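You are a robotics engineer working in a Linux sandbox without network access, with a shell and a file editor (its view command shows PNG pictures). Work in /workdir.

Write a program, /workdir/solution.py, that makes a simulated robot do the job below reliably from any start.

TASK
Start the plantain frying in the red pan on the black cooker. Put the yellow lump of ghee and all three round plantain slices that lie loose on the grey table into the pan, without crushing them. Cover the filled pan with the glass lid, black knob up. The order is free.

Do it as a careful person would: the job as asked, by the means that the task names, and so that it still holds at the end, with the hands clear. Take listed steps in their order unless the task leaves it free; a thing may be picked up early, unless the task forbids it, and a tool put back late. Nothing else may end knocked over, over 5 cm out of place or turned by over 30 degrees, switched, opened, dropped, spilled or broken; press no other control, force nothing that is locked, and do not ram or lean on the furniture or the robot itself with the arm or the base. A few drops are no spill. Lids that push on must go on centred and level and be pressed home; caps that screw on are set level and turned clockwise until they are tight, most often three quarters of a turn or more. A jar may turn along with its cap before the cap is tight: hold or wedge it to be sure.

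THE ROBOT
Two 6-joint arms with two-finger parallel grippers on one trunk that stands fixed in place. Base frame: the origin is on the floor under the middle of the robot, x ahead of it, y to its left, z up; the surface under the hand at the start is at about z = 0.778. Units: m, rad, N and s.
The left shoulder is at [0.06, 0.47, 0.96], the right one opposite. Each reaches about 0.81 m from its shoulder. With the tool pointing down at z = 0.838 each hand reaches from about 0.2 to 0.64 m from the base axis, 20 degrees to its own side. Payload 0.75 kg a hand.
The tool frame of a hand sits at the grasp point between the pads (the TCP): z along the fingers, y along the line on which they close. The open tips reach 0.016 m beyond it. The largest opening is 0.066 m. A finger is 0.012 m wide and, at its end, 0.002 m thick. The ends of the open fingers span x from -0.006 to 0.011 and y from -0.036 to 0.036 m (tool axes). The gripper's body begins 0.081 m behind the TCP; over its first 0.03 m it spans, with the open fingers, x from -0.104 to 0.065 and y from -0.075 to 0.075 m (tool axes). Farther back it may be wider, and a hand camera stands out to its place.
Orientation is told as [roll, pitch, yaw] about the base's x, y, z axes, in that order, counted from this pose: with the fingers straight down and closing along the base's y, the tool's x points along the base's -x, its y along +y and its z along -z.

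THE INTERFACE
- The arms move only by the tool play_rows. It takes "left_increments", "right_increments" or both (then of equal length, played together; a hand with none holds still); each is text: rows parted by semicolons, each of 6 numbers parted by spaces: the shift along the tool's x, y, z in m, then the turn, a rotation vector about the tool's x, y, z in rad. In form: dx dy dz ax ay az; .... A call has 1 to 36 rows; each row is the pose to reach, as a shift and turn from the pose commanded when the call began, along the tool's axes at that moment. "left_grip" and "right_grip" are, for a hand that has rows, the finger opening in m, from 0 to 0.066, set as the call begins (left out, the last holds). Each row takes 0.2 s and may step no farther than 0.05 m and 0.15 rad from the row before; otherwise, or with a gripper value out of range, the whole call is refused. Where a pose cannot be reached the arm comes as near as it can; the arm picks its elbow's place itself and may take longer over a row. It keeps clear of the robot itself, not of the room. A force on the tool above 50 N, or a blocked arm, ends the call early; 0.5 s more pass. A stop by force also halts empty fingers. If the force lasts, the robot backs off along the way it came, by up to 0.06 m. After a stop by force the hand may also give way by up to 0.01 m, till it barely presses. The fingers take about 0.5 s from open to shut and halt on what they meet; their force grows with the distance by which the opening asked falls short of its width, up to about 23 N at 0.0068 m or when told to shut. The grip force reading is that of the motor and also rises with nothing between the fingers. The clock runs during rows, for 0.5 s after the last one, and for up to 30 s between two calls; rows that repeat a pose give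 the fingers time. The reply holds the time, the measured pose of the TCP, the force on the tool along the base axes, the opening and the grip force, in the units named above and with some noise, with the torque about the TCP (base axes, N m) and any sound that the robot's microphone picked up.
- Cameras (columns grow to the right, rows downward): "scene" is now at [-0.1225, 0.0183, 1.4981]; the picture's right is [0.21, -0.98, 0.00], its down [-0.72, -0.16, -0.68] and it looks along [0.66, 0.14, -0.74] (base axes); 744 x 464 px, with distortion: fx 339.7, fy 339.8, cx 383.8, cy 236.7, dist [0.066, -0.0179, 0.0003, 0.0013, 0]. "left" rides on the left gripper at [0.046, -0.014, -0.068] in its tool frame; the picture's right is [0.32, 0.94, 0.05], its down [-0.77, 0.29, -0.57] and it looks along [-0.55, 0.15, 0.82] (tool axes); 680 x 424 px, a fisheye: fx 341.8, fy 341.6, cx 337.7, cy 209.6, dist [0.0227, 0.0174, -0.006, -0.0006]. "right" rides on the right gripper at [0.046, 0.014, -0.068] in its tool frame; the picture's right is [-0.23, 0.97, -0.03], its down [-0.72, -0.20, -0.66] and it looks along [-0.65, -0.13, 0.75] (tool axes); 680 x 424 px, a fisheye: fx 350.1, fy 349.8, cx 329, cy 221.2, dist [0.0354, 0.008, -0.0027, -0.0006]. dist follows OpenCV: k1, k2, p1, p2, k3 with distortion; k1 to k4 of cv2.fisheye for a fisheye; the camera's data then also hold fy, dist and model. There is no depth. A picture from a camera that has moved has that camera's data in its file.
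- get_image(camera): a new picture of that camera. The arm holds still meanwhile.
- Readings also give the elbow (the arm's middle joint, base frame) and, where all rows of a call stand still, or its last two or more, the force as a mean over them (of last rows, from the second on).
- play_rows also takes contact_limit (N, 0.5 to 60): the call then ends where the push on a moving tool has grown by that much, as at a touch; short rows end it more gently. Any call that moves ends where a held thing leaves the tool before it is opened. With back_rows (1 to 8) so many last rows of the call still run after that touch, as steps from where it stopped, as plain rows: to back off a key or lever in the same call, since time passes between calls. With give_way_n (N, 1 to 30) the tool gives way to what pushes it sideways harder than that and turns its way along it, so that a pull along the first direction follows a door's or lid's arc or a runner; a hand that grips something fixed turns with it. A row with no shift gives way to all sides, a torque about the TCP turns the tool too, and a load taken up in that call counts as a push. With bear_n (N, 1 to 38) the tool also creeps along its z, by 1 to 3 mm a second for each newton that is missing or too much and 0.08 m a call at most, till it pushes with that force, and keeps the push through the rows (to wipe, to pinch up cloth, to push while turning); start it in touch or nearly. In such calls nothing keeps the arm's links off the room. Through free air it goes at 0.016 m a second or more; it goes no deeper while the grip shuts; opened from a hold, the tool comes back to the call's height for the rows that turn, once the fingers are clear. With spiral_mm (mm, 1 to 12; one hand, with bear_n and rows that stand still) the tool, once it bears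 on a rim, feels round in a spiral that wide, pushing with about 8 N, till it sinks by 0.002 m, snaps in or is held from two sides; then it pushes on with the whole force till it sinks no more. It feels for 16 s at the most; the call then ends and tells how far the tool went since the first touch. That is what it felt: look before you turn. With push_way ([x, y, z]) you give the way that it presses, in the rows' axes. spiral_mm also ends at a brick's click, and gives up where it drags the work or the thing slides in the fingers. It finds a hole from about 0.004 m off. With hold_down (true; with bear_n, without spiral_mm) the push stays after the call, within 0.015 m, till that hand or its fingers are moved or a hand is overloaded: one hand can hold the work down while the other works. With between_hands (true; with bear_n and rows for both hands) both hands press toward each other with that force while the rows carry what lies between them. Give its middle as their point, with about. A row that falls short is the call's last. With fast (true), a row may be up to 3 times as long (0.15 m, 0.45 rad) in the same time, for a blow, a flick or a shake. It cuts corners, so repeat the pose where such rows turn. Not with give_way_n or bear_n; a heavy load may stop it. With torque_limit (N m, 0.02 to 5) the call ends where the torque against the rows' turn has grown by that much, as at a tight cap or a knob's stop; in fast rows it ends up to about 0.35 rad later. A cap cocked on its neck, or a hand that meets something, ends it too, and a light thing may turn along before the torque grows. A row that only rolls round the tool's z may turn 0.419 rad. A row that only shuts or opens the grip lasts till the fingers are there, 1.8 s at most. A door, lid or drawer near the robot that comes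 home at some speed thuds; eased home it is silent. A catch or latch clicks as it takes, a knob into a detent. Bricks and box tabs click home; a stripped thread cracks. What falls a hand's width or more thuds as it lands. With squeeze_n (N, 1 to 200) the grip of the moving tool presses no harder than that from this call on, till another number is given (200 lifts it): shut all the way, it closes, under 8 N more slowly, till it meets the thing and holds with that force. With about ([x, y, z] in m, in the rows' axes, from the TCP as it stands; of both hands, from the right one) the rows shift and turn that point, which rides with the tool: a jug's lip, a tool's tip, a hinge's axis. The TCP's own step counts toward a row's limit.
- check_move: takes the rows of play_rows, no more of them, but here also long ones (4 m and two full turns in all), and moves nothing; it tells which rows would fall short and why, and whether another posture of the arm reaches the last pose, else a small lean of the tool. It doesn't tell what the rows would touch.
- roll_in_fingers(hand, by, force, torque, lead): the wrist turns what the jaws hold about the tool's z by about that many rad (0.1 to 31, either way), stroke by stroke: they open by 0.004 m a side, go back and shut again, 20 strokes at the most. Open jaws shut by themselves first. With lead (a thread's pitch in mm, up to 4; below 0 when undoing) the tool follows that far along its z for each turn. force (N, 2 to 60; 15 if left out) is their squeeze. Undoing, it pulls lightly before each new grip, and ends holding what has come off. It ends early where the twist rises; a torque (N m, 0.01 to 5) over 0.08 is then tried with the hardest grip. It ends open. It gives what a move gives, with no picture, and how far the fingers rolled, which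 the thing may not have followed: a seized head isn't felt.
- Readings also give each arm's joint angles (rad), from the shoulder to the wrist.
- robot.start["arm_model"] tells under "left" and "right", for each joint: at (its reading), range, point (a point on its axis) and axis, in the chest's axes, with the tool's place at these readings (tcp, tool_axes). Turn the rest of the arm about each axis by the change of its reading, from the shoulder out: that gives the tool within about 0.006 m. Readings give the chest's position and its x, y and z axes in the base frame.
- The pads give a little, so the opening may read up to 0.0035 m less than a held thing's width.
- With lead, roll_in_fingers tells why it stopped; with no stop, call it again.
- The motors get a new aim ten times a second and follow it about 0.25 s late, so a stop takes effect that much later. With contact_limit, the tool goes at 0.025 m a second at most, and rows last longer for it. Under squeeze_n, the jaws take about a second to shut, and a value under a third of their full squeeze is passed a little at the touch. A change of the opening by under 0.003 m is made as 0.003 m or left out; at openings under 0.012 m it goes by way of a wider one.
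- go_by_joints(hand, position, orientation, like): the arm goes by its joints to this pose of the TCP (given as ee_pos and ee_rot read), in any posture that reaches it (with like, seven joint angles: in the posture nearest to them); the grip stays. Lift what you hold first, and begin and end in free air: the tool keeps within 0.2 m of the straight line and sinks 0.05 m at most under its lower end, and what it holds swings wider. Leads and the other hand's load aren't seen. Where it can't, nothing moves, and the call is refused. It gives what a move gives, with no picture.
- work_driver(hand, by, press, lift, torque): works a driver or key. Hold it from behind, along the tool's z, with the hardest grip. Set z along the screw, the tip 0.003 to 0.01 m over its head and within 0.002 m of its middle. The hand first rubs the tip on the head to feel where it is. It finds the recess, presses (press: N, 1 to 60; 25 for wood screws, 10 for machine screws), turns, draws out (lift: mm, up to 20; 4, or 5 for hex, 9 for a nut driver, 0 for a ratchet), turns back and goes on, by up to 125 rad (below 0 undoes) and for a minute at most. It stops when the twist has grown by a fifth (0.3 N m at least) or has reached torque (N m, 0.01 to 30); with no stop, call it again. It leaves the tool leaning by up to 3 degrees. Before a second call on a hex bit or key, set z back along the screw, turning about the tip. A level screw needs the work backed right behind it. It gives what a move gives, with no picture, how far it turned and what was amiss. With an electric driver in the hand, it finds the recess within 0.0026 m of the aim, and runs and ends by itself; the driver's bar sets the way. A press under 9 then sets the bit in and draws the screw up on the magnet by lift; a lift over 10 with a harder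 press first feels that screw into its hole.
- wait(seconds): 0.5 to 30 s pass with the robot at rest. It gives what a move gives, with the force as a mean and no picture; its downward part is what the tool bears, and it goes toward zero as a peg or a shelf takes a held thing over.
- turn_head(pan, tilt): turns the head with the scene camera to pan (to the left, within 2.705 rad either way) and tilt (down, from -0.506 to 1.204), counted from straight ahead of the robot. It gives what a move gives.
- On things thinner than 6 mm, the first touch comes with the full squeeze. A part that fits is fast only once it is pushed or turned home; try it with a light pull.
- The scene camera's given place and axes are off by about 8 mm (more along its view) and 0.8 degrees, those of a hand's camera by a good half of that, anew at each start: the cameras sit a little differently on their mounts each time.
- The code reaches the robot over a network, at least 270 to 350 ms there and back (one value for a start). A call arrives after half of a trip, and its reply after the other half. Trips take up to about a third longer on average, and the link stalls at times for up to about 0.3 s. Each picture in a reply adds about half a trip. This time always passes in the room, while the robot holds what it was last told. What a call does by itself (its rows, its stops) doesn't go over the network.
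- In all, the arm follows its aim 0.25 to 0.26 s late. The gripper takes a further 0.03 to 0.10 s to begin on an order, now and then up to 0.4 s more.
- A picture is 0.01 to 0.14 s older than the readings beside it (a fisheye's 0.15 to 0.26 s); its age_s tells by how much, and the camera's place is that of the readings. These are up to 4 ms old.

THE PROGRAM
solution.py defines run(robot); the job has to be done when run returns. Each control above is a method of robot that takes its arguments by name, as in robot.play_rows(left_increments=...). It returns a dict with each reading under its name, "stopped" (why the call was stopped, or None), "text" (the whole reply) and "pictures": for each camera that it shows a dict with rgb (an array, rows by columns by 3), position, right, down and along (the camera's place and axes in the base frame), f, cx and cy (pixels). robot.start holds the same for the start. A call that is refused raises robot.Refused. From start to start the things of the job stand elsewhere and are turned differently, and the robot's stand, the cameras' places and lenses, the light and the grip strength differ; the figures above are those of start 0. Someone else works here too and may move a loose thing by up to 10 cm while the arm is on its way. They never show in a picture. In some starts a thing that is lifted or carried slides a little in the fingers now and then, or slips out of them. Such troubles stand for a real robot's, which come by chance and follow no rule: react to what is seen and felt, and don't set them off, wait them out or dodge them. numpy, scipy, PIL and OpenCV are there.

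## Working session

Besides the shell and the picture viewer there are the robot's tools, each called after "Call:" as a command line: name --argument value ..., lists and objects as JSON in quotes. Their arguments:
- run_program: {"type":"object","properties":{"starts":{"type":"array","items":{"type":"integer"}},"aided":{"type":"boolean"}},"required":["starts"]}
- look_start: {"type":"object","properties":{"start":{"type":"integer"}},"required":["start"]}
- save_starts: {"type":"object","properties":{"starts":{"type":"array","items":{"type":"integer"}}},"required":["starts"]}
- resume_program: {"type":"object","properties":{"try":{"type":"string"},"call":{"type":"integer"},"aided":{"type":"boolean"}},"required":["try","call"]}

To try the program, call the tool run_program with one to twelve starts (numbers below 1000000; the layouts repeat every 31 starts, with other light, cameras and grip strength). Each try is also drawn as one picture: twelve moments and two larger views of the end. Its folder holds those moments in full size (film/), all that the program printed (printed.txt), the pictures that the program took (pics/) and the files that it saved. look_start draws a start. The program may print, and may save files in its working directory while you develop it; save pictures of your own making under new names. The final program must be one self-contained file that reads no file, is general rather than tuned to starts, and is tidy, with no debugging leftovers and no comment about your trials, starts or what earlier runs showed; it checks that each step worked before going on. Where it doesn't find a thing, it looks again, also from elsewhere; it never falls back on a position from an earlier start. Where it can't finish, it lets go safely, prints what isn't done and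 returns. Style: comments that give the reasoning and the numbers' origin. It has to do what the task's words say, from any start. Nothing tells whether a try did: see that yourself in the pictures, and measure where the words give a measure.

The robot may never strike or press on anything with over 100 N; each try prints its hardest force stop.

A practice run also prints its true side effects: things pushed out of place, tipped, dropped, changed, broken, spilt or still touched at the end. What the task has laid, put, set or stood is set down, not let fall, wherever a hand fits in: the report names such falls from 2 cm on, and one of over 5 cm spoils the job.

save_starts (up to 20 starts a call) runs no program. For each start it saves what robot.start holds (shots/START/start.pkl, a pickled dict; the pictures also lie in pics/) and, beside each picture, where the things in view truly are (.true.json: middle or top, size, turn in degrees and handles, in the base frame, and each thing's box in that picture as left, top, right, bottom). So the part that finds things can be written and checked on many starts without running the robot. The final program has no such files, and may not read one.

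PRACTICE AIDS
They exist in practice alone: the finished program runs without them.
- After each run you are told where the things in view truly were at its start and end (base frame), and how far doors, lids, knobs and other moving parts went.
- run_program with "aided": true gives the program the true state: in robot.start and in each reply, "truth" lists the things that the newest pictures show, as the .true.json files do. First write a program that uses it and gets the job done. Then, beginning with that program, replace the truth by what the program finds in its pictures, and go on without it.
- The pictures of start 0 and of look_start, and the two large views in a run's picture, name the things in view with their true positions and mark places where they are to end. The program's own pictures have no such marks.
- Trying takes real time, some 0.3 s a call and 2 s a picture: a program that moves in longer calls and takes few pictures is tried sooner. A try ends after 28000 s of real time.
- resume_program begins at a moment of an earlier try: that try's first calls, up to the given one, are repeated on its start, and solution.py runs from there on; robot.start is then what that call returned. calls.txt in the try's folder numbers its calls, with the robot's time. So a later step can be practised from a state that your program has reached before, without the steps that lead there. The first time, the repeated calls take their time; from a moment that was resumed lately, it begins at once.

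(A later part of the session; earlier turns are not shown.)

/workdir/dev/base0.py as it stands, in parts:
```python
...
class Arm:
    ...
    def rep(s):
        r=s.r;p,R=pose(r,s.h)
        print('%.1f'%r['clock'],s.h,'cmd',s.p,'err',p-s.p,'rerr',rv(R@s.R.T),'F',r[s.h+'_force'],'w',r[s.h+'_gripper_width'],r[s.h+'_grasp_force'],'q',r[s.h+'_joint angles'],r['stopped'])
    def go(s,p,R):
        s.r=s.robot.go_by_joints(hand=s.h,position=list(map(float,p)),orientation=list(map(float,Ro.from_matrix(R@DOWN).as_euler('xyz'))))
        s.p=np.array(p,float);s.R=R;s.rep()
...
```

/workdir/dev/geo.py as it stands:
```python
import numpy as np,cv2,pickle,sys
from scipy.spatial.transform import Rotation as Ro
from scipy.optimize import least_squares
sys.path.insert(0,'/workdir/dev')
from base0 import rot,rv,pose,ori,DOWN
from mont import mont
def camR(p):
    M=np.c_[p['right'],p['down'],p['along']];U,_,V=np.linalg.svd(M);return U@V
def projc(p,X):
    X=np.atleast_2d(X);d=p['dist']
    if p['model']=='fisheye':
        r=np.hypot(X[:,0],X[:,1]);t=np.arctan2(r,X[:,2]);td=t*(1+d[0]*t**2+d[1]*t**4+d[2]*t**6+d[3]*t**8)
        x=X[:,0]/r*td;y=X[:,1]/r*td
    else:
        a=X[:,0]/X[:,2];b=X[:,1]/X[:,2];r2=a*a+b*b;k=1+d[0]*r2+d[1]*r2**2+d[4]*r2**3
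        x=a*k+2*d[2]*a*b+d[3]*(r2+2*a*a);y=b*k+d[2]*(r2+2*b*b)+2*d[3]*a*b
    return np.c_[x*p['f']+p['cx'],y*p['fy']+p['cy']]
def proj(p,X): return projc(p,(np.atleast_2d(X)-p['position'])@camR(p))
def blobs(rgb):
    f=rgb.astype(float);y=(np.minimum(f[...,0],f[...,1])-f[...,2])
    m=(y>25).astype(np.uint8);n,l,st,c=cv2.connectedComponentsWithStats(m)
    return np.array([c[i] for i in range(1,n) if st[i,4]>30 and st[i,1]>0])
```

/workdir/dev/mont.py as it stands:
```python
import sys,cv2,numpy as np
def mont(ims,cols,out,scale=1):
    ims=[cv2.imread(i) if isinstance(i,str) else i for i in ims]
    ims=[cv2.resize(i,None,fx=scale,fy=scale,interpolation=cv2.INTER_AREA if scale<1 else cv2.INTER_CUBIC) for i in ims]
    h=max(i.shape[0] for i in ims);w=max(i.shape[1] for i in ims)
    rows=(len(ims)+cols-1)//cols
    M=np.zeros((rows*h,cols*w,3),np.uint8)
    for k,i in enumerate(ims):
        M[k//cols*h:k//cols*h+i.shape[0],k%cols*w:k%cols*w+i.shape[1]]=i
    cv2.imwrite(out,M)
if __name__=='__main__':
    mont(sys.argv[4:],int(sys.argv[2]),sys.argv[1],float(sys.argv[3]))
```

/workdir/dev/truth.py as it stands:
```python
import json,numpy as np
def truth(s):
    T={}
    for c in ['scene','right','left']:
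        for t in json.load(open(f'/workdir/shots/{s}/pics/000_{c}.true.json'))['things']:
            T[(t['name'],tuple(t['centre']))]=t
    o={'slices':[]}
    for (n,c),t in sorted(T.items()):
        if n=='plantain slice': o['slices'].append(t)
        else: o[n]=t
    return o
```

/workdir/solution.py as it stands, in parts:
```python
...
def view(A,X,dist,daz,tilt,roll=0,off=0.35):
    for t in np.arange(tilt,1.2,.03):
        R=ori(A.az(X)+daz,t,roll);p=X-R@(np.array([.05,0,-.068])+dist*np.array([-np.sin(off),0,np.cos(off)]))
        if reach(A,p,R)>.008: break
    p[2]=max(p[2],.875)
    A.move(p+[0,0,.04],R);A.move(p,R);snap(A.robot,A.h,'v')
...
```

Call:
run_program --starts '[1,2,3,5,7,14,16,20]' --aided true

```text
start 1: the program ran to its end; ended at 69 s after 48 calls; force stops 0; side effects: none; picture: runs/007_start1/film.png
truly, at the start (base frame, m): ghee lump middle [0.637, -0.2, 0.797]; red kadai pan middle [0.383, -0.04, 0.894], turned 4.0 degrees; plantain slice middle [0.638, -0.279, 0.794]; plantain slice middle [0.616, -0.351, 0.795]; plantain slice middle [0.694, -0.237, 0.794]; glass pan lid middle [0.497, 0.324, 0.819], turned 77.0 degrees; lock key middle [0.313, -0.199, 0.848], slid to -0.0 (shut 0.0, open 0.001); timer key middle [0.338, -0.198, 0.848], slid to -0.0 (shut 0.0, open 0.001); down key middle [0.361, -0.198, 0.848], slid to -0.0 (shut 0.0, open 0.001); up key middle [0.475, -0.197, 0.848], slid to -0.0 (shut 0.0, open 0.001); menu key middle [0.499, -0.197, 0.848], slid to -0.0 (shut 0.0, open 0.001); induction cooker middle [0.412, -0.042, 0.819], turned 1.0 degrees; power key middle [0.525, -0.197, 0.848], slid to -0.0 (shut 0.0, open 0.001)
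truly, at the end (base frame, m): ghee lump middle [0.637, -0.2, 0.797]; red kadai pan middle [0.383, -0.04, 0.894], turned 4.0 degrees; plantain slice middle [0.638, -0.279, 0.794]; plantain slice middle [0.616, -0.351, 0.795]; plantain slice middle [0.694, -0.237, 0.794]; glass pan lid middle [0.497, 0.324, 0.819], turned 77.0 degrees; induction cooker middle [0.412, -0.042, 0.819], turned 1.0 degrees; lock key middle [0.313, -0.199, 0.848], slid to -0.0 (shut 0.0, open 0.001); timer key middle [0.338, -0.198, 0.848], slid to -0.0 (shut 0.0, open 0.001); down key middle [0.361, -0.198, 0.848], slid to -0.0 (shut 0.0, open 0.001); up key middle [0.475, -0.197, 0.848], slid to -0.0 (shut 0.0, open 0.001); menu key middle [0.499, -0.197, 0.848], slid to -0.0 (shut 0.0, open 0.001); power key middle [0.525, -0.197, 0.848], slid to -0.0 (shut 0.0, open 0.001)
truly, parts that move: lock key slides from 0 (shut) to 1 (open) mm: -0 at the start, -0 to -0 on the way, -0 at the end; timer key slides from 0 (shut) to 1 (open) mm: -0 at the start, -0 to -0 on the way, -0 at the end; down key slides from 0 (shut) to 1 (open) mm: -0 at the start, -0 to -0 on the way, -0 at the end; up key slides from 0 (shut) to 1 (open) mm: -0 at the start, -0 to -0 on the way, -0 at the end; menu key slides from 0 (shut) to 1 (open) mm: -0 at the start, -0 to -0 on the way, -0 at the end; power key slides from 0 (shut) to 1 (open) mm: -0 at the start, -0 to -0 on the way, -0 at the end; socket switch turns from -8 (shut) to 8 (open) degrees: 8 at the start, 8 to 8 on the way, 8 at the end; kitchen scale tare button slides from 0 (shut) to 2 (open) mm: -0 at the start, -0 to -0 on the way, -0 at the end

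start 2: the program ran to its end; ended at 70 s after 48 calls; force stops 0; side effects: none; picture: runs/007_start2/film.png
truly, at the start (base frame, m): ghee lump middle [0.621, -0.127, 0.795]; red kadai pan middle [0.383, 0.035, 0.892], turned -33.0 degrees; plantain slice middle [0.625, -0.207, 0.792]; plantain slice middle [0.606, -0.279, 0.793]; plantain slice middle [0.68, -0.162, 0.792]; glass pan lid middle [0.342, 0.489, 0.817], turned 108.0 degrees; lock key middle [0.297, -0.139, 0.846], slid to -0.0 (shut 0.0, open 0.001); timer key middle [0.322, -0.138, 0.846], slid to -0.0 (shut 0.0, open 0.001); down key middle [0.345, -0.137, 0.846], slid to -0.0 (shut 0.0, open 0.001); up key middle [0.459, -0.131, 0.846], slid to -0.0 (shut 0.0, open 0.001); induction cooker middle [0.39, 0.021, 0.817], turned 3.0 degrees; menu key middle [0.483, -0.13, 0.846], slid to -0.0 (shut 0.0, open 0.001); power key middle [0.509, -0.129, 0.846], slid to -0.0 (shut 0.0, open 0.001)
truly, at the end (base frame, m): ghee lump middle [0.621, -0.127, 0.795]; red kadai pan middle [0.383, 0.035, 0.892], turned -33.0 degrees; plantain slice middle [0.625, -0.207, 0.792]; plantain slice middle [0.606, -0.279, 0.793]; plantain slice middle [0.68, -0.162, 0.792]; glass pan lid middle [0.342, 0.489, 0.817], turned 108.0 degrees; induction cooker middle [0.39, 0.021, 0.817], turned 3.0 degrees; timer key middle [0.322, -0.138, 0.846], slid to -0.0 (shut 0.0, open 0.001); down key middle [0.345, -0.137, 0.846], slid to -0.0 (shut 0.0, open 0.001); lock key middle [0.297, -0.139, 0.846], slid to -0.0 (shut 0.0, open 0.001); up key middle [0.459, -0.131, 0.846], slid to -0.0 (shut 0.0, open 0.001); menu key middle [0.483, -0.13, 0.846], slid to -0.0 (shut 0.0, open 0.001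); power key middle [0.509, -0.129, 0.846], slid to -0.0 (shut 0.0, open 0.001)
truly, parts that move: lock key slides from 0 (shut) to 1 (open) mm: -0 at the start, -0 to -0 on the way, -0 at the end; timer key slides from 0 (shut) to 1 (open) mm: -0 at the start, -0 to -0 on the way, -0 at the end; down key slides from 0 (shut) to 1 (open) mm: -0 at the start, -0 to -0 on the way, -0 at the end; up key slides from 0 (shut) to 1 (open) mm: -0 at the start, -0 to -0 on the way, -0 at the end; menu key slides from 0 (shut) to 1 (open) mm: -0 at the start, -0 to -0 on the way, -0 at the end; power key slides from 0 (shut) to 1 (open) mm: -0 at the start, -0 to -0 on the way, -0 at the end; socket switch turns from -8 (shut) to 8 (open) degrees: 8 at the start, 8 to 8 on the way, 8 at the end

start 3: the program ran to its end; ended at 67 s after 48 calls; force stops 0; side effects: none; picture: runs/007_start3/film.png
truly, at the start (base frame, m): ghee lump middle [0.671, -0.109, 0.784]; red kadai pan middle [0.456, 0.024, 0.881], turned -179.0 degrees; plantain slice middle [0.662, -0.189, 0.78]; plantain slice middle [0.632, -0.257, 0.782]; plantain slice middle [0.723, -0.154, 0.781]; glass pan lid middle [0.51, 0.547, 0.806], turned 55.0 degrees; lock key middle [0.35, -0.069, 0.835], slid to -0.0 (shut 0.0, open 0.001); timer key middle [0.374, -0.072, 0.835], slid to -0.0 (shut 0.0, open 0.001); down key middle [0.397, -0.075, 0.835], slid to -0.0 (shut 0.0, open 0.001); induction cooker middle [0.467, 0.074, 0.805], turned -6.0 degrees
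truly, at the end (base frame, m): ghee lump middle [0.671, -0.109, 0.784]; red kadai pan middle [0.456, 0.024, 0.881], turned -179.0 degrees; plantain slice middle [0.662, -0.189, 0.78]; plantain slice middle [0.632, -0.257, 0.782]; plantain slice middle [0.723, -0.154, 0.781]; glass pan lid middle [0.51, 0.547, 0.806], turned 55.0 degrees; induction cooker middle [0.467, 0.074, 0.805], turned -6.0 degrees; timer key middle [0.374, -0.072, 0.835], slid to -0.0 (shut 0.0, open 0.001); lock key middle [0.35, -0.069, 0.835], slid to -0.0 (shut 0.0, open 0.001); down key middle [0.397, -0.075, 0.835], slid to -0.0 (shut 0.0, open 0.001); up key middle [0.511, -0.087, 0.835], slid to -0.0 (shut 0.0, open 0.001); menu key middle [0.534, -0.09, 0.835], slid to -0.0 (shut 0.0, open 0.001); power key middle [0.56, -0.093, 0.835], slid to -0.0 (shut 0.0, open 0.001)
truly, parts that move: lock key slides from 0 (shut) to 1 (open) mm: -0 at the start, -0 to -0 on the way, -0 at the end; timer key slides from 0 (shut) to 1 (open) mm: -0 at the start, -0 to -0 on the way, -0 at the end; down key slides from 0 (shut) to 1 (open) mm: -0 at the start, -0 to -0 on the way, -0 at the end; power key slides from 0 (shut) to 1 (open) mm: -0 at the start, -0 to -0 on the way, -0 at the end; menu key slides from 0 (shut) to 1 (open) mm: -0 at the start, -0 to -0 on the way, -0 at the end; up key slides from 0 (shut) to 1 (open) mm: -0 at the start, -0 to -0 on the way, -0 at the end; kitchen scale tare button slides from 0 (shut) to 2 (open) mm: -0 at the start, -0 to -0 on the way, -0 at the end

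start 5: the program ran to its end; ended at 67 s after 48 calls; force stops 0; side effects: none; picture: runs/007_start5/film.png
truly, at the start (base frame, m): ghee lump middle [0.638, -0.208, 0.78]; red kadai pan middle [0.403, -0.011, 0.877], turned -14.0 degrees; plantain slice middle [0.638, -0.288, 0.776]; plantain slice middle [0.616, -0.359, 0.778]; plantain slice middle [0.695, -0.246, 0.776]; glass pan lid middle [0.485, 0.448, 0.802], turned -159.0 degrees; lock key middle [0.314, -0.204, 0.83], slid to -0.0 (shut 0.0, open 0.001); timer key middle [0.339, -0.204, 0.83], slid to -0.0 (shut 0.0, open 0.001); down key middle [0.362, -0.204, 0.83], slid to -0.0 (shut 0.0, open 0.001); induction cooker middle [0.415, -0.048, 0.801], turned 0.0 degrees; up key middle [0.476, -0.204, 0.83], slid to -0.0 (shut 0.0, open 0.001)
truly, at the end (base frame, m): ghee lump middle [0.638, -0.208, 0.78]; red kadai pan middle [0.403, -0.011, 0.877], turned -14.0 degrees; plantain slice middle [0.638, -0.288, 0.776]; plantain slice middle [0.616, -0.359, 0.778]; plantain slice middle [0.695, -0.246, 0.776]; glass pan lid middle [0.485, 0.448, 0.802], turned -159.0 degrees; induction cooker middle [0.415, -0.048, 0.801], turned 0.0 degrees; timer key middle [0.339, -0.204, 0.83], slid to -0.0 (shut 0.0, open 0.001); down key middle [0.362, -0.204, 0.83], slid to -0.0 (shut 0.0, open 0.001); lock key middle [0.314, -0.204, 0.83], slid to -0.0 (shut 0.0, open 0.001); up key middle [0.476, -0.204, 0.83], slid to -0.0 (shut 0.0, open 0.001); menu key middle [0.5, -0.204, 0.83], slid to -0.0 (shut 0.0, open 0.001); power key middle [0.526, -0.204, 0.83], slid to -0.0 (shut 0.0, open 0.001)
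truly, parts that move: lock key slides from 0 (shut) to 1 (open) mm: -0 at the start, -0 to -0 on the way, -0 at the end; timer key slides from 0 (shut) to 1 (open) mm: -0 at the start, -0 to -0 on the way, -0 at the end; down key slides from 0 (shut) to 1 (open) mm: -0 at the start, -0 to -0 on the way, -0 at the end; up key slides from 0 (shut) to 1 (open) mm: -0 at the start, -0 to -0 on the way, -0 at the end; socket switch turns from -8 (shut) to 8 (open) degrees: 8 at the start, 8 to 8 on the way, 8 at the end; power key slides from 0 (shut) to 1 (open) mm: -0 at the start, -0 to -0 on the way, -0 at the end; menu key slides from 0 (shut) to 1 (open) mm: -0 at the start, -0 to -0 on the way, -0 at the end; kitchen scale tare button slides from 0 (shut) to 2 (open) mm: -0 at the start, -0 to -0 on the way, -0 at the end

start 7: the program ran to its end; ended at 68 s after 48 calls; force stops 0; side effects: none; picture: runs/007_start7/film.png
truly, at the start (base frame, m): ghee lump middle [0.616, -0.198, 0.783]; red kadai pan middle [0.419, -0.061, 0.88], turned -124.0 degrees; plantain slice middle [0.611, -0.278, 0.78]; plantain slice middle [0.583, -0.347, 0.781]; plantain slice middle [0.67, -0.24, 0.78]; glass pan lid middle [0.418, 0.404, 0.805], turned -139.0 degrees; lock key middle [0.293, -0.171, 0.834], slid to -0.0 (shut 0.0, open 0.001); timer key middle [0.318, -0.173, 0.834], slid to -0.0 (shut 0.0, open 0.001); down key middle [0.341, -0.174, 0.834], slid to -0.0 (shut 0.0, open 0.001); up key middle [0.455, -0.183, 0.834], slid to -0.0 (shut 0.0, open 0.001); menu key middle [0.479, -0.184, 0.834], slid to -0.0 (shut 0.0, open 0.001); induction cooker middle [0.405, -0.023, 0.805], turned -4.0 degrees; power key middle [0.505, -0.186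, 0.834], slid to -0.0 (shut 0.0, open 0.001)
truly, at the end (base frame, m): ghee lump middle [0.616, -0.198, 0.783]; red kadai pan middle [0.419, -0.061, 0.88], turned -124.0 degrees; plantain slice middle [0.611, -0.278, 0.78]; plantain slice middle [0.583, -0.347, 0.781]; plantain slice middle [0.67, -0.24, 0.78]; glass pan lid middle [0.418, 0.404, 0.805], turned -139.0 degrees; induction cooker middle [0.405, -0.023, 0.805], turned -4.0 degrees; down key middle [0.341, -0.174, 0.834], slid to -0.0 (shut 0.0, open 0.001); timer key middle [0.318, -0.173, 0.834], slid to -0.0 (shut 0.0, open 0.001); lock key middle [0.293, -0.171, 0.834], slid to -0.0 (shut 0.0, open 0.001); up key middle [0.455, -0.183, 0.834], slid to -0.0 (shut 0.0, open 0.001); menu key middle [0.479, -0.184, 0.834], slid to -0.0 (shut 0.0, open 0.001); power key middle [0.505, -0.186, 0.834], slid to -0.0 (shut 0.0, open 0.001)
truly, parts that move: lock key slides from 0 (shut) to 1 (open) mm: -0 at the start, -0 to -0 on the way, -0 at the end; timer key slides from 0 (shut) to 1 (open) mm: -0 at the start, -0 to -0 on the way, -0 at the end; down key slides from 0 (shut) to 1 (open) mm: -0 at the start, -0 to -0 on the way, -0 at the end; up key slides from 0 (shut) to 1 (open) mm: -0 at the start, -0 to -0 on the way, -0 at the end; menu key slides from 0 (shut) to 1 (open) mm: -0 at the start, -0 to -0 on the way, -0 at the end; power key slides from 0 (shut) to 1 (open) mm: -0 at the start, -0 to -0 on the way, -0 at the end; socket switch turns from -8 (shut) to 8 (open) degrees: 8 at the start, 8 to 8 on the way, 8 at the end

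start 14: the program ran to its end; ended at 67 s after 48 calls; force stops 0; side effects: none; picture: runs/007_start14/film.png
truly, at the start (base frame, m): ghee lump middle [0.713, -0.159, 0.789]; red kadai pan middle [0.49, -0.024, 0.886], turned -107.0 degrees; plantain slice middle [0.72, -0.239, 0.785]; plantain slice middle [0.703, -0.311, 0.787]; plantain slice middle [0.773, -0.193, 0.786]; glass pan lid middle [0.488, 0.45, 0.811], turned -54.0 degrees; lock key middle [0.39, -0.182, 0.839], slid to -0.0 (shut 0.0, open 0.001); timer key middle [0.415, -0.18, 0.839], slid to -0.0 (shut 0.0, open 0.001); down key middle [0.437, -0.178, 0.839], slid to -0.0 (shut 0.0, open 0.001); induction cooker middle [0.477, -0.019, 0.81], turned 5.0 degrees
truly, at the end (base frame, m): ghee lump middle [0.713, -0.159, 0.789]; red kadai pan middle [0.49, -0.024, 0.886], turned -107.0 degrees; plantain slice middle [0.72, -0.239, 0.785]; plantain slice middle [0.703, -0.311, 0.787]; plantain slice middle [0.773, -0.193, 0.786]; glass pan lid middle [0.488, 0.45, 0.811], turned -54.0 degrees; induction cooker middle [0.477, -0.019, 0.81], turned 5.0 degrees; down key middle [0.437, -0.178, 0.839], slid to -0.0 (shut 0.0, open 0.001); timer key middle [0.415, -0.18, 0.839], slid to -0.0 (shut 0.0, open 0.001); lock key middle [0.39, -0.182, 0.839], slid to -0.0 (shut 0.0, open 0.001); up key middle [0.551, -0.169, 0.839], slid to -0.0 (shut 0.0, open 0.001)
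truly, parts that move: lock key slides from 0 (shut) to 1 (open) mm: -0 at the start, -0 to -0 on the way, -0 at the end; timer key slides from 0 (shut) to 1 (open) mm: -0 at the start, -0 to -0 on the way, -0 at the end; down key slides from 0 (shut) to 1 (open) mm: -0 at the start, -0 to -0 on the way, -0 at the end; socket switch turns from -8 (shut) to 8 (open) degrees: 8 at the start, 8 to 8 on the way, 8 at the end; up key slides from 0 (shut) to 1 (open) mm: -0 at the start, -0 to -0 on the way, -0 at the end; menu key slides from 0 (shut) to 1 (open) mm: -0 at the start, -0 to -0 on the way, -0 at the end; power key slides from 0 (shut) to 1 (open) mm: -0 at the start, -0 to -0 on the way, -0 at the end; kitchen scale tare button slides from 0 (shut) to 2 (open) mm: -0 at the start, -0 to -0 on the way, -0 at the end

start 16: the program ran to its end; ended at 68 s after 48 calls; force stops 0; side effects: none; picture: runs/007_start16/film.png
truly, at the start (base frame, m): ghee lump middle [0.656, -0.071, 0.782]; red kadai pan middle [0.427, 0.022, 0.879], turned -144.0 degrees; plantain slice middle [0.665, -0.15, 0.778]; plantain slice middle [0.649, -0.223, 0.78]; plantain slice middle [0.717, -0.103, 0.778]; glass pan lid middle [0.435, 0.533, 0.804], turned 174.0 degrees; lock key middle [0.334, -0.099, 0.832], slid to -0.0 (shut 0.0, open 0.001); timer key middle [0.358, -0.097, 0.832], slid to -0.0 (shut 0.0, open 0.001); down key middle [0.381, -0.094, 0.832], slid to -0.0 (shut 0.0, open 0.001); induction cooker middle [0.419, 0.066, 0.803], turned 6.0 degrees
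truly, at the end (base frame, m): ghee lump middle [0.656, -0.071, 0.782]; red kadai pan middle [0.427, 0.022, 0.879], turned -144.0 degrees; plantain slice middle [0.665, -0.15, 0.778]; plantain slice middle [0.649, -0.223, 0.78]; plantain slice middle [0.717, -0.103, 0.778]; glass pan lid middle [0.435, 0.533, 0.804], turned 174.0 degrees; induction cooker middle [0.419, 0.066, 0.803], turned 6.0 degrees; down key middle [0.381, -0.094, 0.832], slid to -0.0 (shut 0.0, open 0.001); timer key middle [0.358, -0.097, 0.832], slid to -0.0 (shut 0.0, open 0.001); lock key middle [0.334, -0.099, 0.832], slid to -0.0 (shut 0.0, open 0.001); up key middle [0.495, -0.083, 0.832], slid to -0.0 (shut 0.0, open 0.001); menu key middle [0.519, -0.081, 0.832], slid to -0.0 (shut 0.0, open 0.001); power key middle [0.545, -0.078, 0.832], slid to -0.0 (shut 0.0, open 0.001)
truly, parts that move: lock key slides from 0 (shut) to 1 (open) mm: -0 at the start, -0 to -0 on the way, -0 at the end; timer key slides from 0 (shut) to 1 (open) mm: -0 at the start, -0 to -0 on the way, -0 at the end; down key slides from 0 (shut) to 1 (open) mm: -0 at the start, -0 to -0 on the way, -0 at the end; socket switch turns from -8 (shut) to 8 (open) degrees: 8 at the start, 8 to 8 on the way, 8 at the end; menu key slides from 0 (shut) to 1 (open) mm: -0 at the start, -0 to -0 on the way, -0 at the end; up key slides from 0 (shut) to 1 (open) mm: -0 at the start, -0 to -0 on the way, -0 at the end; power key slides from 0 (shut) to 1 (open) mm: -0 at the start, -0 to -0 on the way, -0 at the end; kitchen scale tare button slides from 0 (shut) to 2 (open) mm: -0 at the start, -0 to -0 on the way, -0 at the end

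start 20: the program ran to its end; ended at 71 s after 48 calls; force stops 0; side effects: none; picture: runs/007_start20/film.png
truly, at the start (base frame, m): ghee lump middle [0.638, -0.29, 0.79]; red kadai pan middle [0.419, -0.092, 0.887], turned -81.0 degrees; plantain slice middle [0.632, -0.369, 0.787]; plantain slice middle [0.604, -0.438, 0.788]; plantain slice middle [0.692, -0.333, 0.787]; glass pan lid middle [0.46, 0.24, 0.812], turned -3.0 degrees; lock key middle [0.316, -0.259, 0.841], slid to -0.0 (shut 0.0, open 0.001); timer key middle [0.341, -0.261, 0.841], slid to -0.0 (shut 0.0, open 0.001); down key middle [0.363, -0.263, 0.841], slid to -0.0 (shut 0.0, open 0.001); induction cooker middle [0.429, -0.112, 0.812], turned -5.0 degrees
truly, at the end (base frame, m): ghee lump middle [0.638, -0.29, 0.79]; red kadai pan middle [0.419, -0.092, 0.887], turned -81.0 degrees; plantain slice middle [0.632, -0.369, 0.787]; plantain slice middle [0.604, -0.438, 0.788]; plantain slice middle [0.692, -0.333, 0.787]; glass pan lid middle [0.46, 0.24, 0.812], turned -3.0 degrees; induction cooker middle [0.429, -0.112, 0.812], turned -5.0 degrees; timer key middle [0.341, -0.261, 0.841], slid to -0.0 (shut 0.0, open 0.001); lock key middle [0.316, -0.259, 0.841], slid to -0.0 (shut 0.0, open 0.001); down key middle [0.363, -0.263, 0.841], slid to -0.0 (shut 0.0, open 0.001); up key middle [0.477, -0.273, 0.841], slid to -0.0 (shut 0.0, open 0.001); menu key middle [0.501, -0.275, 0.841], slid to -0.0 (shut 0.0, open 0.001); power key middle [0.527, -0.277, 0.841], slid to -0.0 (shut 0.0, open 0.001)
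truly, parts that move: lock key slides from 0 (shut) to 1 (open) mm: -0 at the start, -0 to -0 on the way, -0 at the end; timer key slides from 0 (shut) to 1 (open) mm: -0 at the start, -0 to -0 on the way, -0 at the end; down key slides from 0 (shut) to 1 (open) mm: -0 at the start, -0 to -0 on the way, -0 at the end; socket switch turns from -8 (shut) to 8 (open) degrees: 8 at the start, 8 to 8 on the way, 8 at the end; power key slides from 0 (shut) to 1 (open) mm: -0 at the start, -0 to -0 on the way, -0 at the end; menu key slides from 0 (shut) to 1 (open) mm: -0 at the start, -0 to -0 on the way, -0 at the end; up key slides from 0 (shut) to 1 (open) mm: -0 at the start, -0 to -0 on the way, -0 at the end
```

```bash
cd /workdir; python3 - <<E
import sys;sys.path.insert(0,'dev')
from geo import *
L=pickle.load(open('runs/007_start7/log.pkl','rb'))
mont([list(L[i]['pictures'].values())[0]['rgb'][:424,:680,::-1] for i in (1,2,3,4,6,8,9,10,11)],3,'dev/m2.png',.75)
E
```

```text
(no output)
```

View /workdir/dev/m2.png

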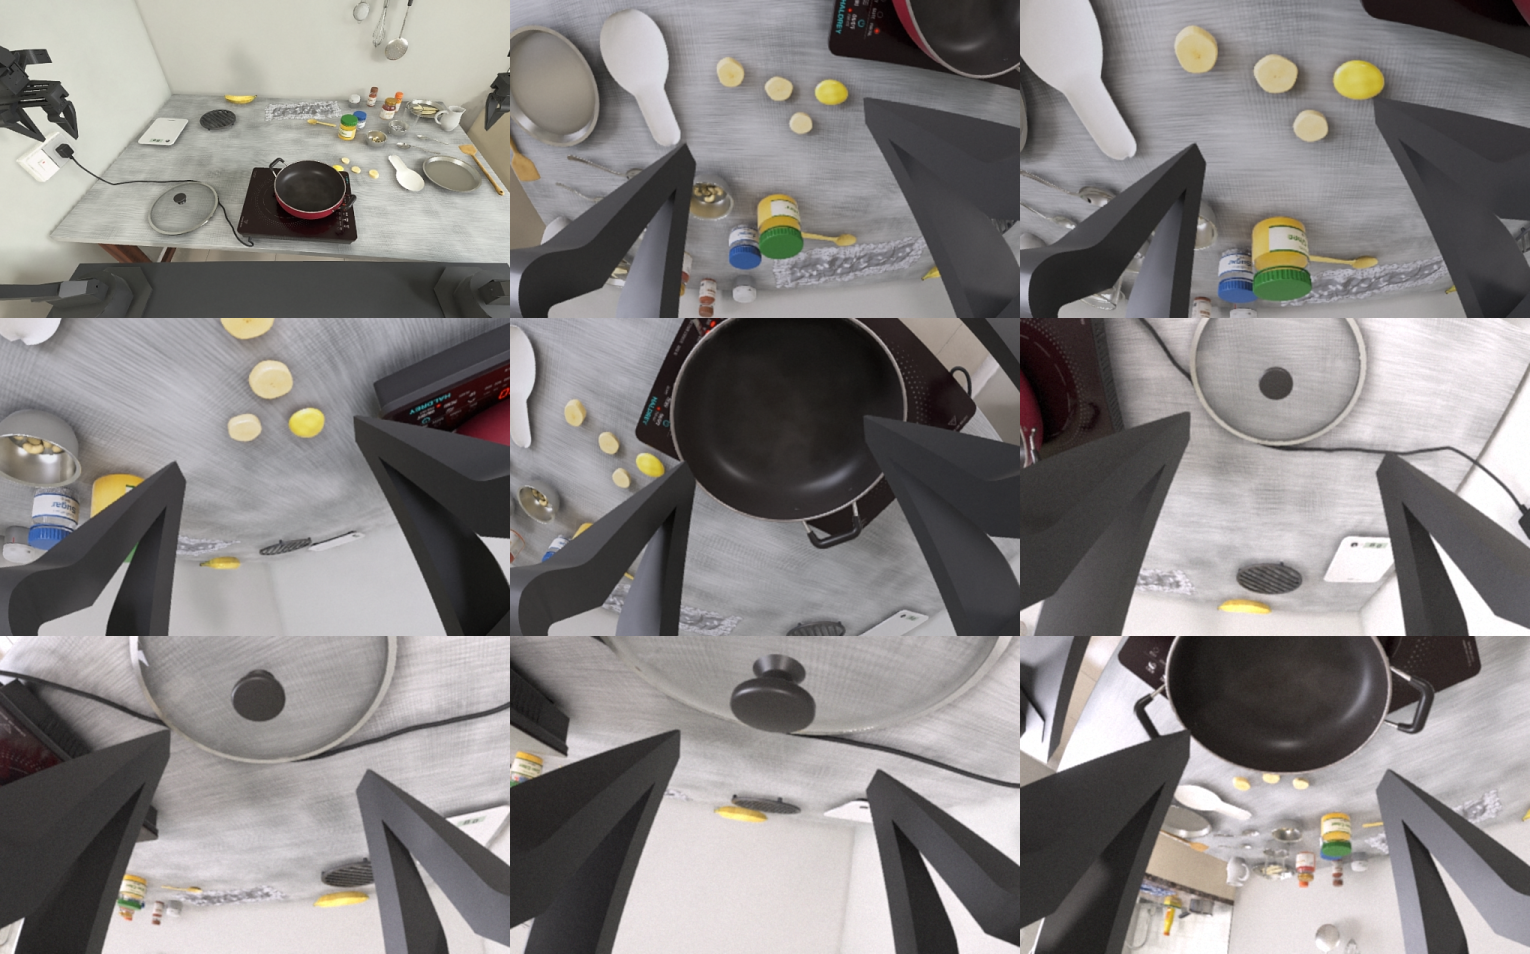

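```bash
cd /workdir; mkdir -p src; cat > src/10_head.py <<'E'
"""Put the ghee and the plantain slices into the pan and cover it with the lid.

The right hand moves the food, the left hand the lid. The arms' readings are some degrees
off, so all pictures go into one least-squares map that holds the things' places together
with the cameras' errors. Each thing is looked at again just before it is touched, and each
step is checked in a picture afterwards. Units: m, rad and N, in the base frame.
"""
import itertools

import cv2
import numpy as np
from scipy import ndimage
from scipy.spatial.transform import Rotation

UP = np.array([0.0, 0.0, 1.0])
DOWN = np.diag([-1.0, 1.0, -1.0])       # the tool's axes at roll = pitch = yaw = 0

# Usual sizes of the things. They only start the search; the map measures them anew.
TABLE_Z = 0.778
COOKER_HEIGHT = 0.06
COOKER_SIZE = np.array([0.31, 0.38])
PAN_DEPTH = 0.08
PAN_RADIUS = 0.117                      # inner edge of the steel rim
KNOB_HEIGHT = 0.055                     # middle of the knob's cap over the lid's foot
KNOB_WIDTH = 0.045
THICKNESS = {"slice": 0.010, "ghee": 0.016}

# The hand, in tool axes.
TIP = np.array([0.003, 0.0, 0.016])     # midway between the fingers' ends
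TIP_HALF_WIDTH = 0.005
OPEN = 0.066


class Trouble(Exception):
    """A step could not be done."""


# ---------------------------------------------------------------- geometry

def unit(vectors):
    return vectors / np.linalg.norm(vectors, axis=-1, keepdims=True)


def turn(vector):
    """Rotation matrix of a rotation vector."""
    return cv2.Rodrigues(np.asarray(vector, float))[0]


def turn_vector(matrix):
    return Rotation.from_matrix(matrix).as_rotvec()


def heading(angle):
    return np.array([np.cos(angle), np.sin(angle), 0.0])


def flat(vector):
    return np.array([vector[0], vector[1], 0.0])


def apart(a, b):
    """Horizontal distance."""
    return float(np.hypot(a[0] - b[0], a[1] - b[1]))


def attitude(azimuth, lean, roll=0.0):
    """Tool axes with the fingers leaning from straight down toward the azimuth."""
    angles = np.stack(np.broadcast_arrays(azimuth, np.pi - np.asarray(lean), roll), -1)
    return Rotation.from_euler("ZYZ", angles).as_matrix()


def read_pose(reading, hand):
    axes = Rotation.from_euler("xyz", reading[hand + "_ee_rot"]).as_matrix() @ DOWN
    return np.array(reading[hand + "_ee_pos"], float), axes


def finger_outline(side, opening):
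    """Corners of one finger's cross-sections, from its end to its root."""
    # z, middle in x, half width in x, thickness in y, as the hand's silhouette shows them.
    sections = [(0.016, 0.003, 0.005, 0.002), (-0.014, 0.001, 0.014, 0.016),
                (-0.026, 0.001, 0.019, 0.020), (-0.038, 0.0, 0.023, 0.024),
                (-0.048, 0.0, 0.028, 0.025), (-0.068, 0.0, 0.021, 0.026)]
    return np.array([[x + sign * half, side * (opening / 2 + depth), z]
                     for z, x, half, thickness in sections
                     for sign in (1, -1) for depth in (thickness, 0.0)])


E
cat > src/20_view.py <<'E'
# ---------------------------------------------------------------- pictures

class View:
    """A picture, freed of its colour cast, with its camera's lens and place."""

    def __init__(self, camera, picture, reading):
        self.camera = camera
        self.lens = np.array([[picture["f"], 0, picture["cx"]],
                              [0, picture.get("fy", picture["f"]), picture["cy"]], [0, 0, 1.0]])
        self.distortion = np.array(picture.get("dist", np.zeros(5)), float)
        self.fisheye = picture.get("model") == "fisheye"
        axes = np.column_stack([picture["right"], picture["down"], picture["along"]])
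        self.told = np.array(picture["position"], float), Rotation.from_matrix(axes).as_matrix()
        self.origin, self.axes = self.told      # Map.place corrects these
        if camera != "scene":
            self.tool = read_pose(reading, camera)
            self.opening = reading[camera + "_gripper_width"]
            self.joints = np.array(reading[camera + "_joint angles"], float)

        # Table and walls are grey and make up most of the brighter pixels: scale them to 1.
        rgb = picture["rgb"].astype(np.float32)
        sample = rgb[::4, ::4].reshape(-1, 3)
        level = sample.min(axis=1)
        self.rgb = rgb / np.median(sample[level >= 0.6 * np.percentile(level, 95)], axis=0)
        self.grey = self.rgb.mean(axis=2)
        self.free = np.ones(self.grey.shape, np.float32)    # 0 where a finger hides the room

    def pixels(self, local):
        """Pixels of points given in the camera's own axes."""
        x, y, z = np.moveaxis(local, -1, 0)
        k = self.distortion
        if self.fisheye:
            r = np.hypot(x, y) + 1e-12
            t = np.minimum(np.arctan2(r, z), 1.5)
            scale = t * np.polyval([k[3], k[2], k[1], k[0], 1], t * t) / r
            u, v = x * scale, y * scale
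        else:
            x, y = x / z, y / z
            s = x * x + y * y
            scale = np.polyval([k[4], k[1], k[0], 1], np.minimum(s, 2.5))
            u = x * scale + 2 * k[2] * x * y + k[3] * (s + 2 * x * x)
            v = y * scale + 2 * k[3] * x * y + k[2] * (s + 2 * y * y)
        return np.stack([u, v], -1) * self.lens.diagonal()[:2] + self.lens[:2, 2]

    def rays(self, pixels):
        """Unit rays through pixels, in the camera's own axes."""
        undistort = cv2.fisheye.undistortPoints if self.fisheye else cv2.undistortPoints
        ideal = undistort(np.array(pixels, float).reshape(-1, 1, 2), self.lens, self.distortion)
        return unit(np.column_stack([ideal[:, 0], np.ones(len(ideal))]))

    def rays_to(self, points):
        return unit((np.asarray(points) - self.origin) @ self.axes)

    def on_level(self, rays, z):
        """Where rays meet the level plane at height z."""
        ways = rays @ self.axes.T
        return self.origin + ways * (z - self.origin[2]) / np.minimum(ways[..., 2:], -0.02)

    def sample(self, image, points):
        """An image's values at a two-dimensional array of places; 0 outside the picture."""
        return cv2.remap(image, self.pixels(self.rays_to(points)).astype(np.float32), None,
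                         cv2.INTER_LINEAR)

    def sees(self, points):
        return self.sample(self.free, points) > 0.99


def level_grid(centre, half, step, yaw=0.0):
    """Square grid of places round a centre; sampling a view there gives a plan view."""
    ticks = np.arange(-round(half / step), round(half / step) + 1) * step
    return (centre + ticks[:, None, None] * heading(yaw)
            + ticks[None, :, None] * heading(yaw + np.pi / 2))


def patches(mask, least):
    """The connected parts of a mask that have at least so many pixels."""
    count, labels, stats, _ = cv2.connectedComponentsWithStats(mask.astype(np.uint8))
    return [labels == i for i in range(1, count) if stats[i, cv2.CC_STAT_AREA] >= least]


def outline_of(patch):
    contours, _ = cv2.findContours(patch.astype(np.uint8), cv2.RETR_EXTERNAL,
                                   cv2.CHAIN_APPROX_NONE)
    return max(contours, key=len)[:, 0]


class Blob:
    """A patch of a picture, measured as if it lay level at height z."""

    def __init__(self, view, patch, z, kind):
        self.kind = kind
        self.outline = view.on_level(view.rays(outline_of(patch)), z)
        middle = self.outline.mean(axis=0)
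        m = cv2.moments((1000 * (self.outline - middle)[:, :2]).astype(np.float32))
        area = max(m["m00"], 1.0)
        self.centre = middle + np.array([m["m10"], m["m01"], 0.0]) / area / 1000
        spread = np.linalg.eigvalsh([[m["mu20"], m["mu11"]], [m["mu11"], m["mu02"]]]) / area
        self.short, self.long = 4 * np.sqrt(np.maximum(spread, 0.01)) / 1000    # as an ellipse
        self.fill = area / 1e6 / (np.pi / 4 * self.short * self.long)
        grown = cv2.dilate(patch.astype(np.uint8), np.ones((5, 5), np.uint8)) > 0
        self.whole = bool(view.free[grown].all() and grown[1:-1, 1:-1].sum() == grown.sum())

    def extent(self, way):
        """How far the outline reaches from the centre against and along a direction."""
        along = (self.outline - self.centre) @ way
        return along.min(), along.max()


def find_food(view, floor):
    """Yellow blobs no larger than a lump of food, taken to lie on a level floor."""
    rgb = cv2.GaussianBlur(view.rgb, (0, 0), 0.8)
    # Lack of blue, as a share of the brightness: 0 for grey, 0.4 for a slice, 0.8 for ghee.
    bright = rgb[..., :2].min(axis=2)
    yellow = (bright - rgb[..., 2]) / np.maximum(bright, 0.5)
    pure = rgb[..., 1] / np.maximum(rgb[..., 0], 0.01)      # low for wood and red, high for green
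    mask = (yellow > 0.17) & (pure > 0.62) & (pure < 1.2) & (bright > 0.4)
    blobs = []
    for patch in patches(mask, 12):
        depth = np.percentile(yellow[patch], 75)
        kind = "ghee" if depth > 0.58 else "slice"
        # The blurred edge truly lies where the colour has fallen to half.
        for core in patches(patch & (yellow > 0.45 * depth), 12):
            blob = Blob(view, core, floor + THICKNESS[kind] / 2, kind)
            blob.depth = depth
            if blob.long < 0.075 and blob.short > 0.01:
                blobs.append(blob)
    return blobs


def find_knobs(view, z):
    """Round black blobs of the knob's size, each with the middle of its cap as centre."""
    step = 0.0015
    grid = level_grid(np.array([0.5, 0.3, z]), 0.42, step)
    dark = (view.sample(cv2.GaussianBlur(view.grey, (0, 0), 0.8), grid) < 0.58) & view.sees(grid)
    # A disc of half the knob's width fits neither into the cord nor into the pan's handles.
    disc = cv2.getStructuringElement(cv2.MORPH_ELLIPSE, (int(KNOB_WIDTH / 2 / step) | 1,) * 2)
    knobs = []
    for patch in patches(cv2.morphologyEx(dark.astype(np.uint8), cv2.MORPH_OPEN, disc), 200):
        places = grid[patch]
        sight = unit(places.mean(axis=0) - view.origin)
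        away = unit(flat(sight))
        across = np.cross(UP, away)
        width, length = np.ptp(places @ across), np.ptp(places @ away)
        # The neck shows on the near side, so go by the far edge. The cap's edge is rounded
        # by 5 mm, which a slanting view draws out.
        far = (places @ away).max() - 0.005 * (1 / -sight[2] - 1)
        centre = ((far - width / 2) * away + ((places @ across).min() + width / 2) * across
                  + z * UP)
        around = circle(centre, np.array([1.4 * width]))
        seen = view.sees(around)
        if (0.7 < width / KNOB_WIDTH < 1.35 and 0.75 < length / width < 3
                and view.sees(circle(centre, np.array([0.6 * width]))).all()
                and seen.mean() > 0.4 and (view.sample(view.grey, around)[seen] > 0.6).mean() > 0.7):
            knobs.append((centre, width))
    return knobs


ANGLES = np.linspace(0, 2 * np.pi, 120, endpoint=False)


def circle(centre, radii):
    """Places on level circles, as an array of angles by radii."""
    ways = np.column_stack([np.cos(ANGLES), np.sin(ANGLES), np.zeros_like(ANGLES)])
    return centre + ways[:, None, :] * np.asarray(radii)[..., None]


def brightening(view, lines):
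    """On each line of places, where dark turns to light, and whether it does so clearly."""
    values = np.minimum(view.sample(view.grey, lines), 0.9)
    slope = ndimage.gaussian_filter1d(values, 1.5, axis=1, order=1, mode="nearest")
    rows, best = np.arange(len(lines)), slope.argmax(axis=1)
    last = lines.shape[1] - 1
    before = values[rows, np.maximum(best - 8, 0)]
    after = ndimage.maximum_filter1d(values, 9, axis=1)[rows, np.minimum(best + 4, last)]
    clear = ((after - before > 0.13) & (before < 0.55) & (best > 1) & (best < last - 1)
             & view.sees(lines).all(axis=1))
    return lines[rows, best], clear


def search_ring(view, guess, radii, span):
    """Centre and radius of the bright ring round a dark disc that fits the picture best."""
    step = 0.002
    grid = level_grid(guess, span + max(radii) + 0.01, step)
    plan = np.minimum(view.sample(view.grey, grid), 0.6)
    seen = cv2.erode(view.sees(grid).astype(np.uint8), np.ones((7, 7), np.uint8))
    slopes = [ndimage.gaussian_filter(plan, 1.0, order=order) * seen for order in ((1, 0), (0, 1))]
    strength = np.maximum(np.hypot(*slopes), 0.03)          # every clear edge counts alike
    near = np.linalg.norm(grid - guess, axis=2) <= span
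    best = (-1.0, guess, radii[0])
    for radius in radii:
        offsets = level_grid(np.zeros(3), radius + 0.008, step)
        distance = np.linalg.norm(offsets, axis=2) + 1e-9
        band = np.exp(-0.5 * ((distance - radius + step) / step) ** 2)
        score = sum(cv2.filter2D(slopes[i] / strength, -1, band * offsets[..., i] / distance)
                    for i in (0, 1)) / band.sum() * near
        if score.max() > best[0]:
            best = (score.max(), grid.reshape(-1, 3)[score.argmax()], radius)
    return best[1:]


def trace_ring(view, centre, radius, slack):
    """Places on the inner edge of a bright ring that lies within slack of a circle."""
    # Second harmonics allow for the oval that a slightly tilted camera makes of a circle.
    basis = np.column_stack([np.ones_like(ANGLES), np.cos(ANGLES), np.sin(ANGLES),
                             np.cos(2 * ANGLES), np.sin(2 * ANGLES)])
    shape = np.zeros(5)
    for window in (slack, 0.005):
        offsets = np.arange(-window, window, 0.0005)
        places, clear = brightening(view, circle(centre, radius + (basis @ shape)[:, None] + offsets))
        excess = np.linalg.norm(places - centre, axis=1) - radius
        for scale in np.geomspace(window, 0.001, 8):
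            weighted = basis.T * clear / (1 + ((excess - basis @ shape) / scale) ** 2) ** 2
            shape = np.linalg.solve(weighted @ basis + np.diag([0.01, 0.01, 0.01, 0.3, 0.3]),
                                    weighted @ excess)
    return places[clear & (abs(excess - basis @ shape) < 0.0015)]


def fit_circle(places):
    terms = np.column_stack([2 * places[:, :2], np.ones(len(places))])
    x, y, rest = np.linalg.lstsq(terms, (places[:, :2] ** 2).sum(axis=1), rcond=None)[0]
    return np.array([x, y, places[0, 2]]), np.sqrt(rest + x * x + y * y)


def trace_edge(view, start, along, outward, length, slack):
    """Places on a straight edge, dark within and light outward, near the given line."""
    steps = np.arange(0.0, length, 0.004)
    lines = (start + steps[:, None, None] * along
             + np.arange(-slack, slack, 0.0005)[None, :, None] * outward)
    # Several short windows, so that another edge or a finger nearby doesn't hide this one.
    found = [brightening(view, lines[:, i:i + 40]) for i in range(0, lines.shape[1] - 39, 20)]
    places = np.concatenate([places[clear] for places, clear in found])
    if len(places):     # print on the cooker is bright too, but only the table stays bright
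        beyond = places[:, None] + np.linspace(0.004, 0.014, 6)[:, None] * outward
        places = places[view.sample(view.grey, beyond).min(axis=1) > 0.45]
    _, first = np.unique(np.round(places / 0.001), axis=0, return_index=True)
    places = places[first]
    best = places[:0]
    for slant in np.arange(-0.3, 0.3, 0.008) if len(places) else ():
        offset = (places - start) @ (outward + slant * along)
        agree = abs(offset[:, None] - offset) < 0.0013
        if agree.sum(axis=1).max() > len(best):
            best = places[agree[agree.sum(axis=1).argmax()]]
    return best


E
cat > dev/b1.py <<'E'
import sys,glob,pickle,time
sys.path.insert(0,'/workdir/dev')
from truth import truth
from mont import mont
for f in ['src/10_head.py','src/20_view.py']: exec(open(f).read())
np.set_printoptions(precision=3,suppress=True,linewidth=200)
ims=[]
for s in [1,2,3,5,7,14,16,20]:
    L=pickle.load(open(f'runs/007_start{s}/log.pkl','rb'));T=truth(s);z0=T['induction cooker']['foot_top_z'][0]
    F=np.array([T['ghee lump']['centre']]+[t['centre'] for t in T['slices']])
    print('==',s)
    for i in (1,2,6,8,9,11):
        c,p=list(L[i]['pictures'].items())[0];v=View(c,p,L[i])
        if i in(1,2):
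            print(' ',i,' '.join('%s%s%.2f:%d/%d'%('' if np.linalg.norm(F-b.centre,axis=1).min()<.06 else 'X',b.kind[0],b.depth,b.short*1e3,b.long*1e3) for b in find_food(v,z0) if b.centre[0]<.95))
        if i in(1,6,11):
            cen,r=search_ring(v,np.array([.45,0,z0+.14]),PAN_RADIUS*np.linspace(.9,1.1,9),.2)
            P=trace_ring(v,cen,r,.01);cen,r=fit_circle(P);print('  pan',(cen-T['red kadai pan']['centre'])[:2],'%.4f'%r,len(P),end='')
        if i in(1,8,9):
            for k,w in find_knobs(v,z0+.055): print('  knob',(k-T['glass pan lid']['centre'])[:2],'%.3f'%w,end='')
        if i in(1,11):print()
E
python3 dev/b1.py
```

```text
== 1
  1 Xs0.18:15/62 s0.27:29/35 g0.61:39/51 s0.32:35/40 s0.39:38/49 Xs0.27:11/33
  pan [-0.001 -0.001] 0.1161 117  knob [0.02  0.002] 0.042
  2 s0.44:36/44 s0.35:36/40 g0.74:38/52 s0.31:33/38 Xs0.22:17/35 Xs0.21:20/28
  pan [-0.018 -0.009] 0.1096 77  knob [-0.012  0.007] 0.041  knob [-0.01   0.007] 0.040  pan [-0.013  0.026] 0.1077 90
== 2
  1 Xs0.20:17/64 s0.21:22/32 g0.61:41/50 s0.25:29/35 s0.31:34/48
  pan [-0.015  0.018] 0.1147 120  knob [-0.002  0.029] 0.043
  2 s0.32:38/46 g0.65:40/50 s0.25:36/40 s0.23:32/38
  pan [ 0.01  -0.005] 0.1091 88  knob [-0.014  0.014] 0.041  knob [-0.012  0.005] 0.040  pan [0.002 0.037] 0.1072 92
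== 3
  1 s0.36:37/45 g0.66:37/51 s0.42:41/46 s0.48:39/52 Xs0.32:15/33
  pan [-0.019  0.008] 0.1127 119  knob [-0.01   0.004] 0.039
  2 s0.43:39/50 s0.38:40/46 g0.61:40/50 s0.33:37/46 Xs0.23:39/48 Xs0.20:33/50
  pan [-0.     0.006] 0.1194 104  knob [ 0.002 -0.013] 0.040  knob [0.026 0.166] 0.038  knob [ 0.005 -0.003] 0.041  pan [-0.019 -0.002] 0.1111 98
== 5
  1 s0.26:29/37 g0.64:39/50 s0.30:35/40 s0.36:36/49 Xs0.18:14/27 Xs0.25:15/58
  pan [-0.008 -0.004] 0.1123 116  knob [ 0.009 -0.012] 0.041
  2 s0.38:38/45 g0.69:40/52 s0.31:37/41 s0.27:34/39 Xs0.23:44/49 Xs0.22:31/48
  pan [0.    0.003] 0.1091 87  knob [0.012 0.005] 0.039  knob [0.01  0.002] 0.039  pan [ 0.004 -0.006] 0.1107 86
== 7
  1 s0.19:14/30 s0.48:39/45 s0.23:27/34 s0.27:29/45
  pan [ 0.002 -0.002] 0.1156 114  knob [ 0.014 -0.002] 0.043
  2 s0.29:35/41 s0.25:35/36 g0.64:40/50 s0.21:29/34
  pan [-0.002  0.002] 0.1132 88  knob [-0.008  0.012] 0.041  knob [-0.005  0.007] 0.041  pan [-0.004  0.026] 0.1115 87
== 14
  1 s0.29:31/39 s0.56:37/49 s0.32:36/44 s0.40:36/52
  pan [-0.02  -0.005] 0.1145 118  knob [-0.003 -0.   ] 0.043  knob [0.18  0.169] 0.060
  2 s0.41:38/50 s0.33:38/44 g0.62:41/51 s0.30:35/44 Xs0.24:35/51
  pan [ 0.003 -0.001] 0.1114 102  knob [-0.012 -0.001] 0.041  knob [-0.006 -0.001] 0.042  pan [-0.019  0.023] 0.1100 83
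== 16
  1 Xs0.21:20/47 s0.30:32/38 g0.59:37/47 s0.33:36/41 s0.38:35/51
  pan [-0.004  0.008] 0.1158 115  knob [0.01  0.019] 0.044  knob [ 0.46  -0.635] 0.045
  2 s0.39:37/47 s0.33:37/43 g0.64:40/52 s0.30:33/41 Xs0.36:44/73 Xs0.22:36/71
  pan [-0.023 -0.008] 0.1114 79  knob [ 0.013 -0.005] 0.041  knob [0.043 0.18 ] 0.042  knob [0.013 0.002] 0.042  pan [-0.005 -0.015] 0.1175 92
== 20
  1 Xs0.19:16/24 Xs0.22:19/55 s0.25:29/39 g0.61:38/51 s0.30:36/40 s0.34:36/52
  pan [ 0.003 -0.009] 0.1152 120  knob [ 0.019 -0.012] 0.043
  2 s0.40:37/44 s0.35:36/40 g0.74:38/50 s0.26:32/37 Xs0.51:23/70
  pan [-0.001 -0.011] 0.1082 82  knob [-0.014 -0.01 ] 0.040  knob [-0.004 -0.006] 0.041  pan [-0.023  0.013] 0.1083 75
```

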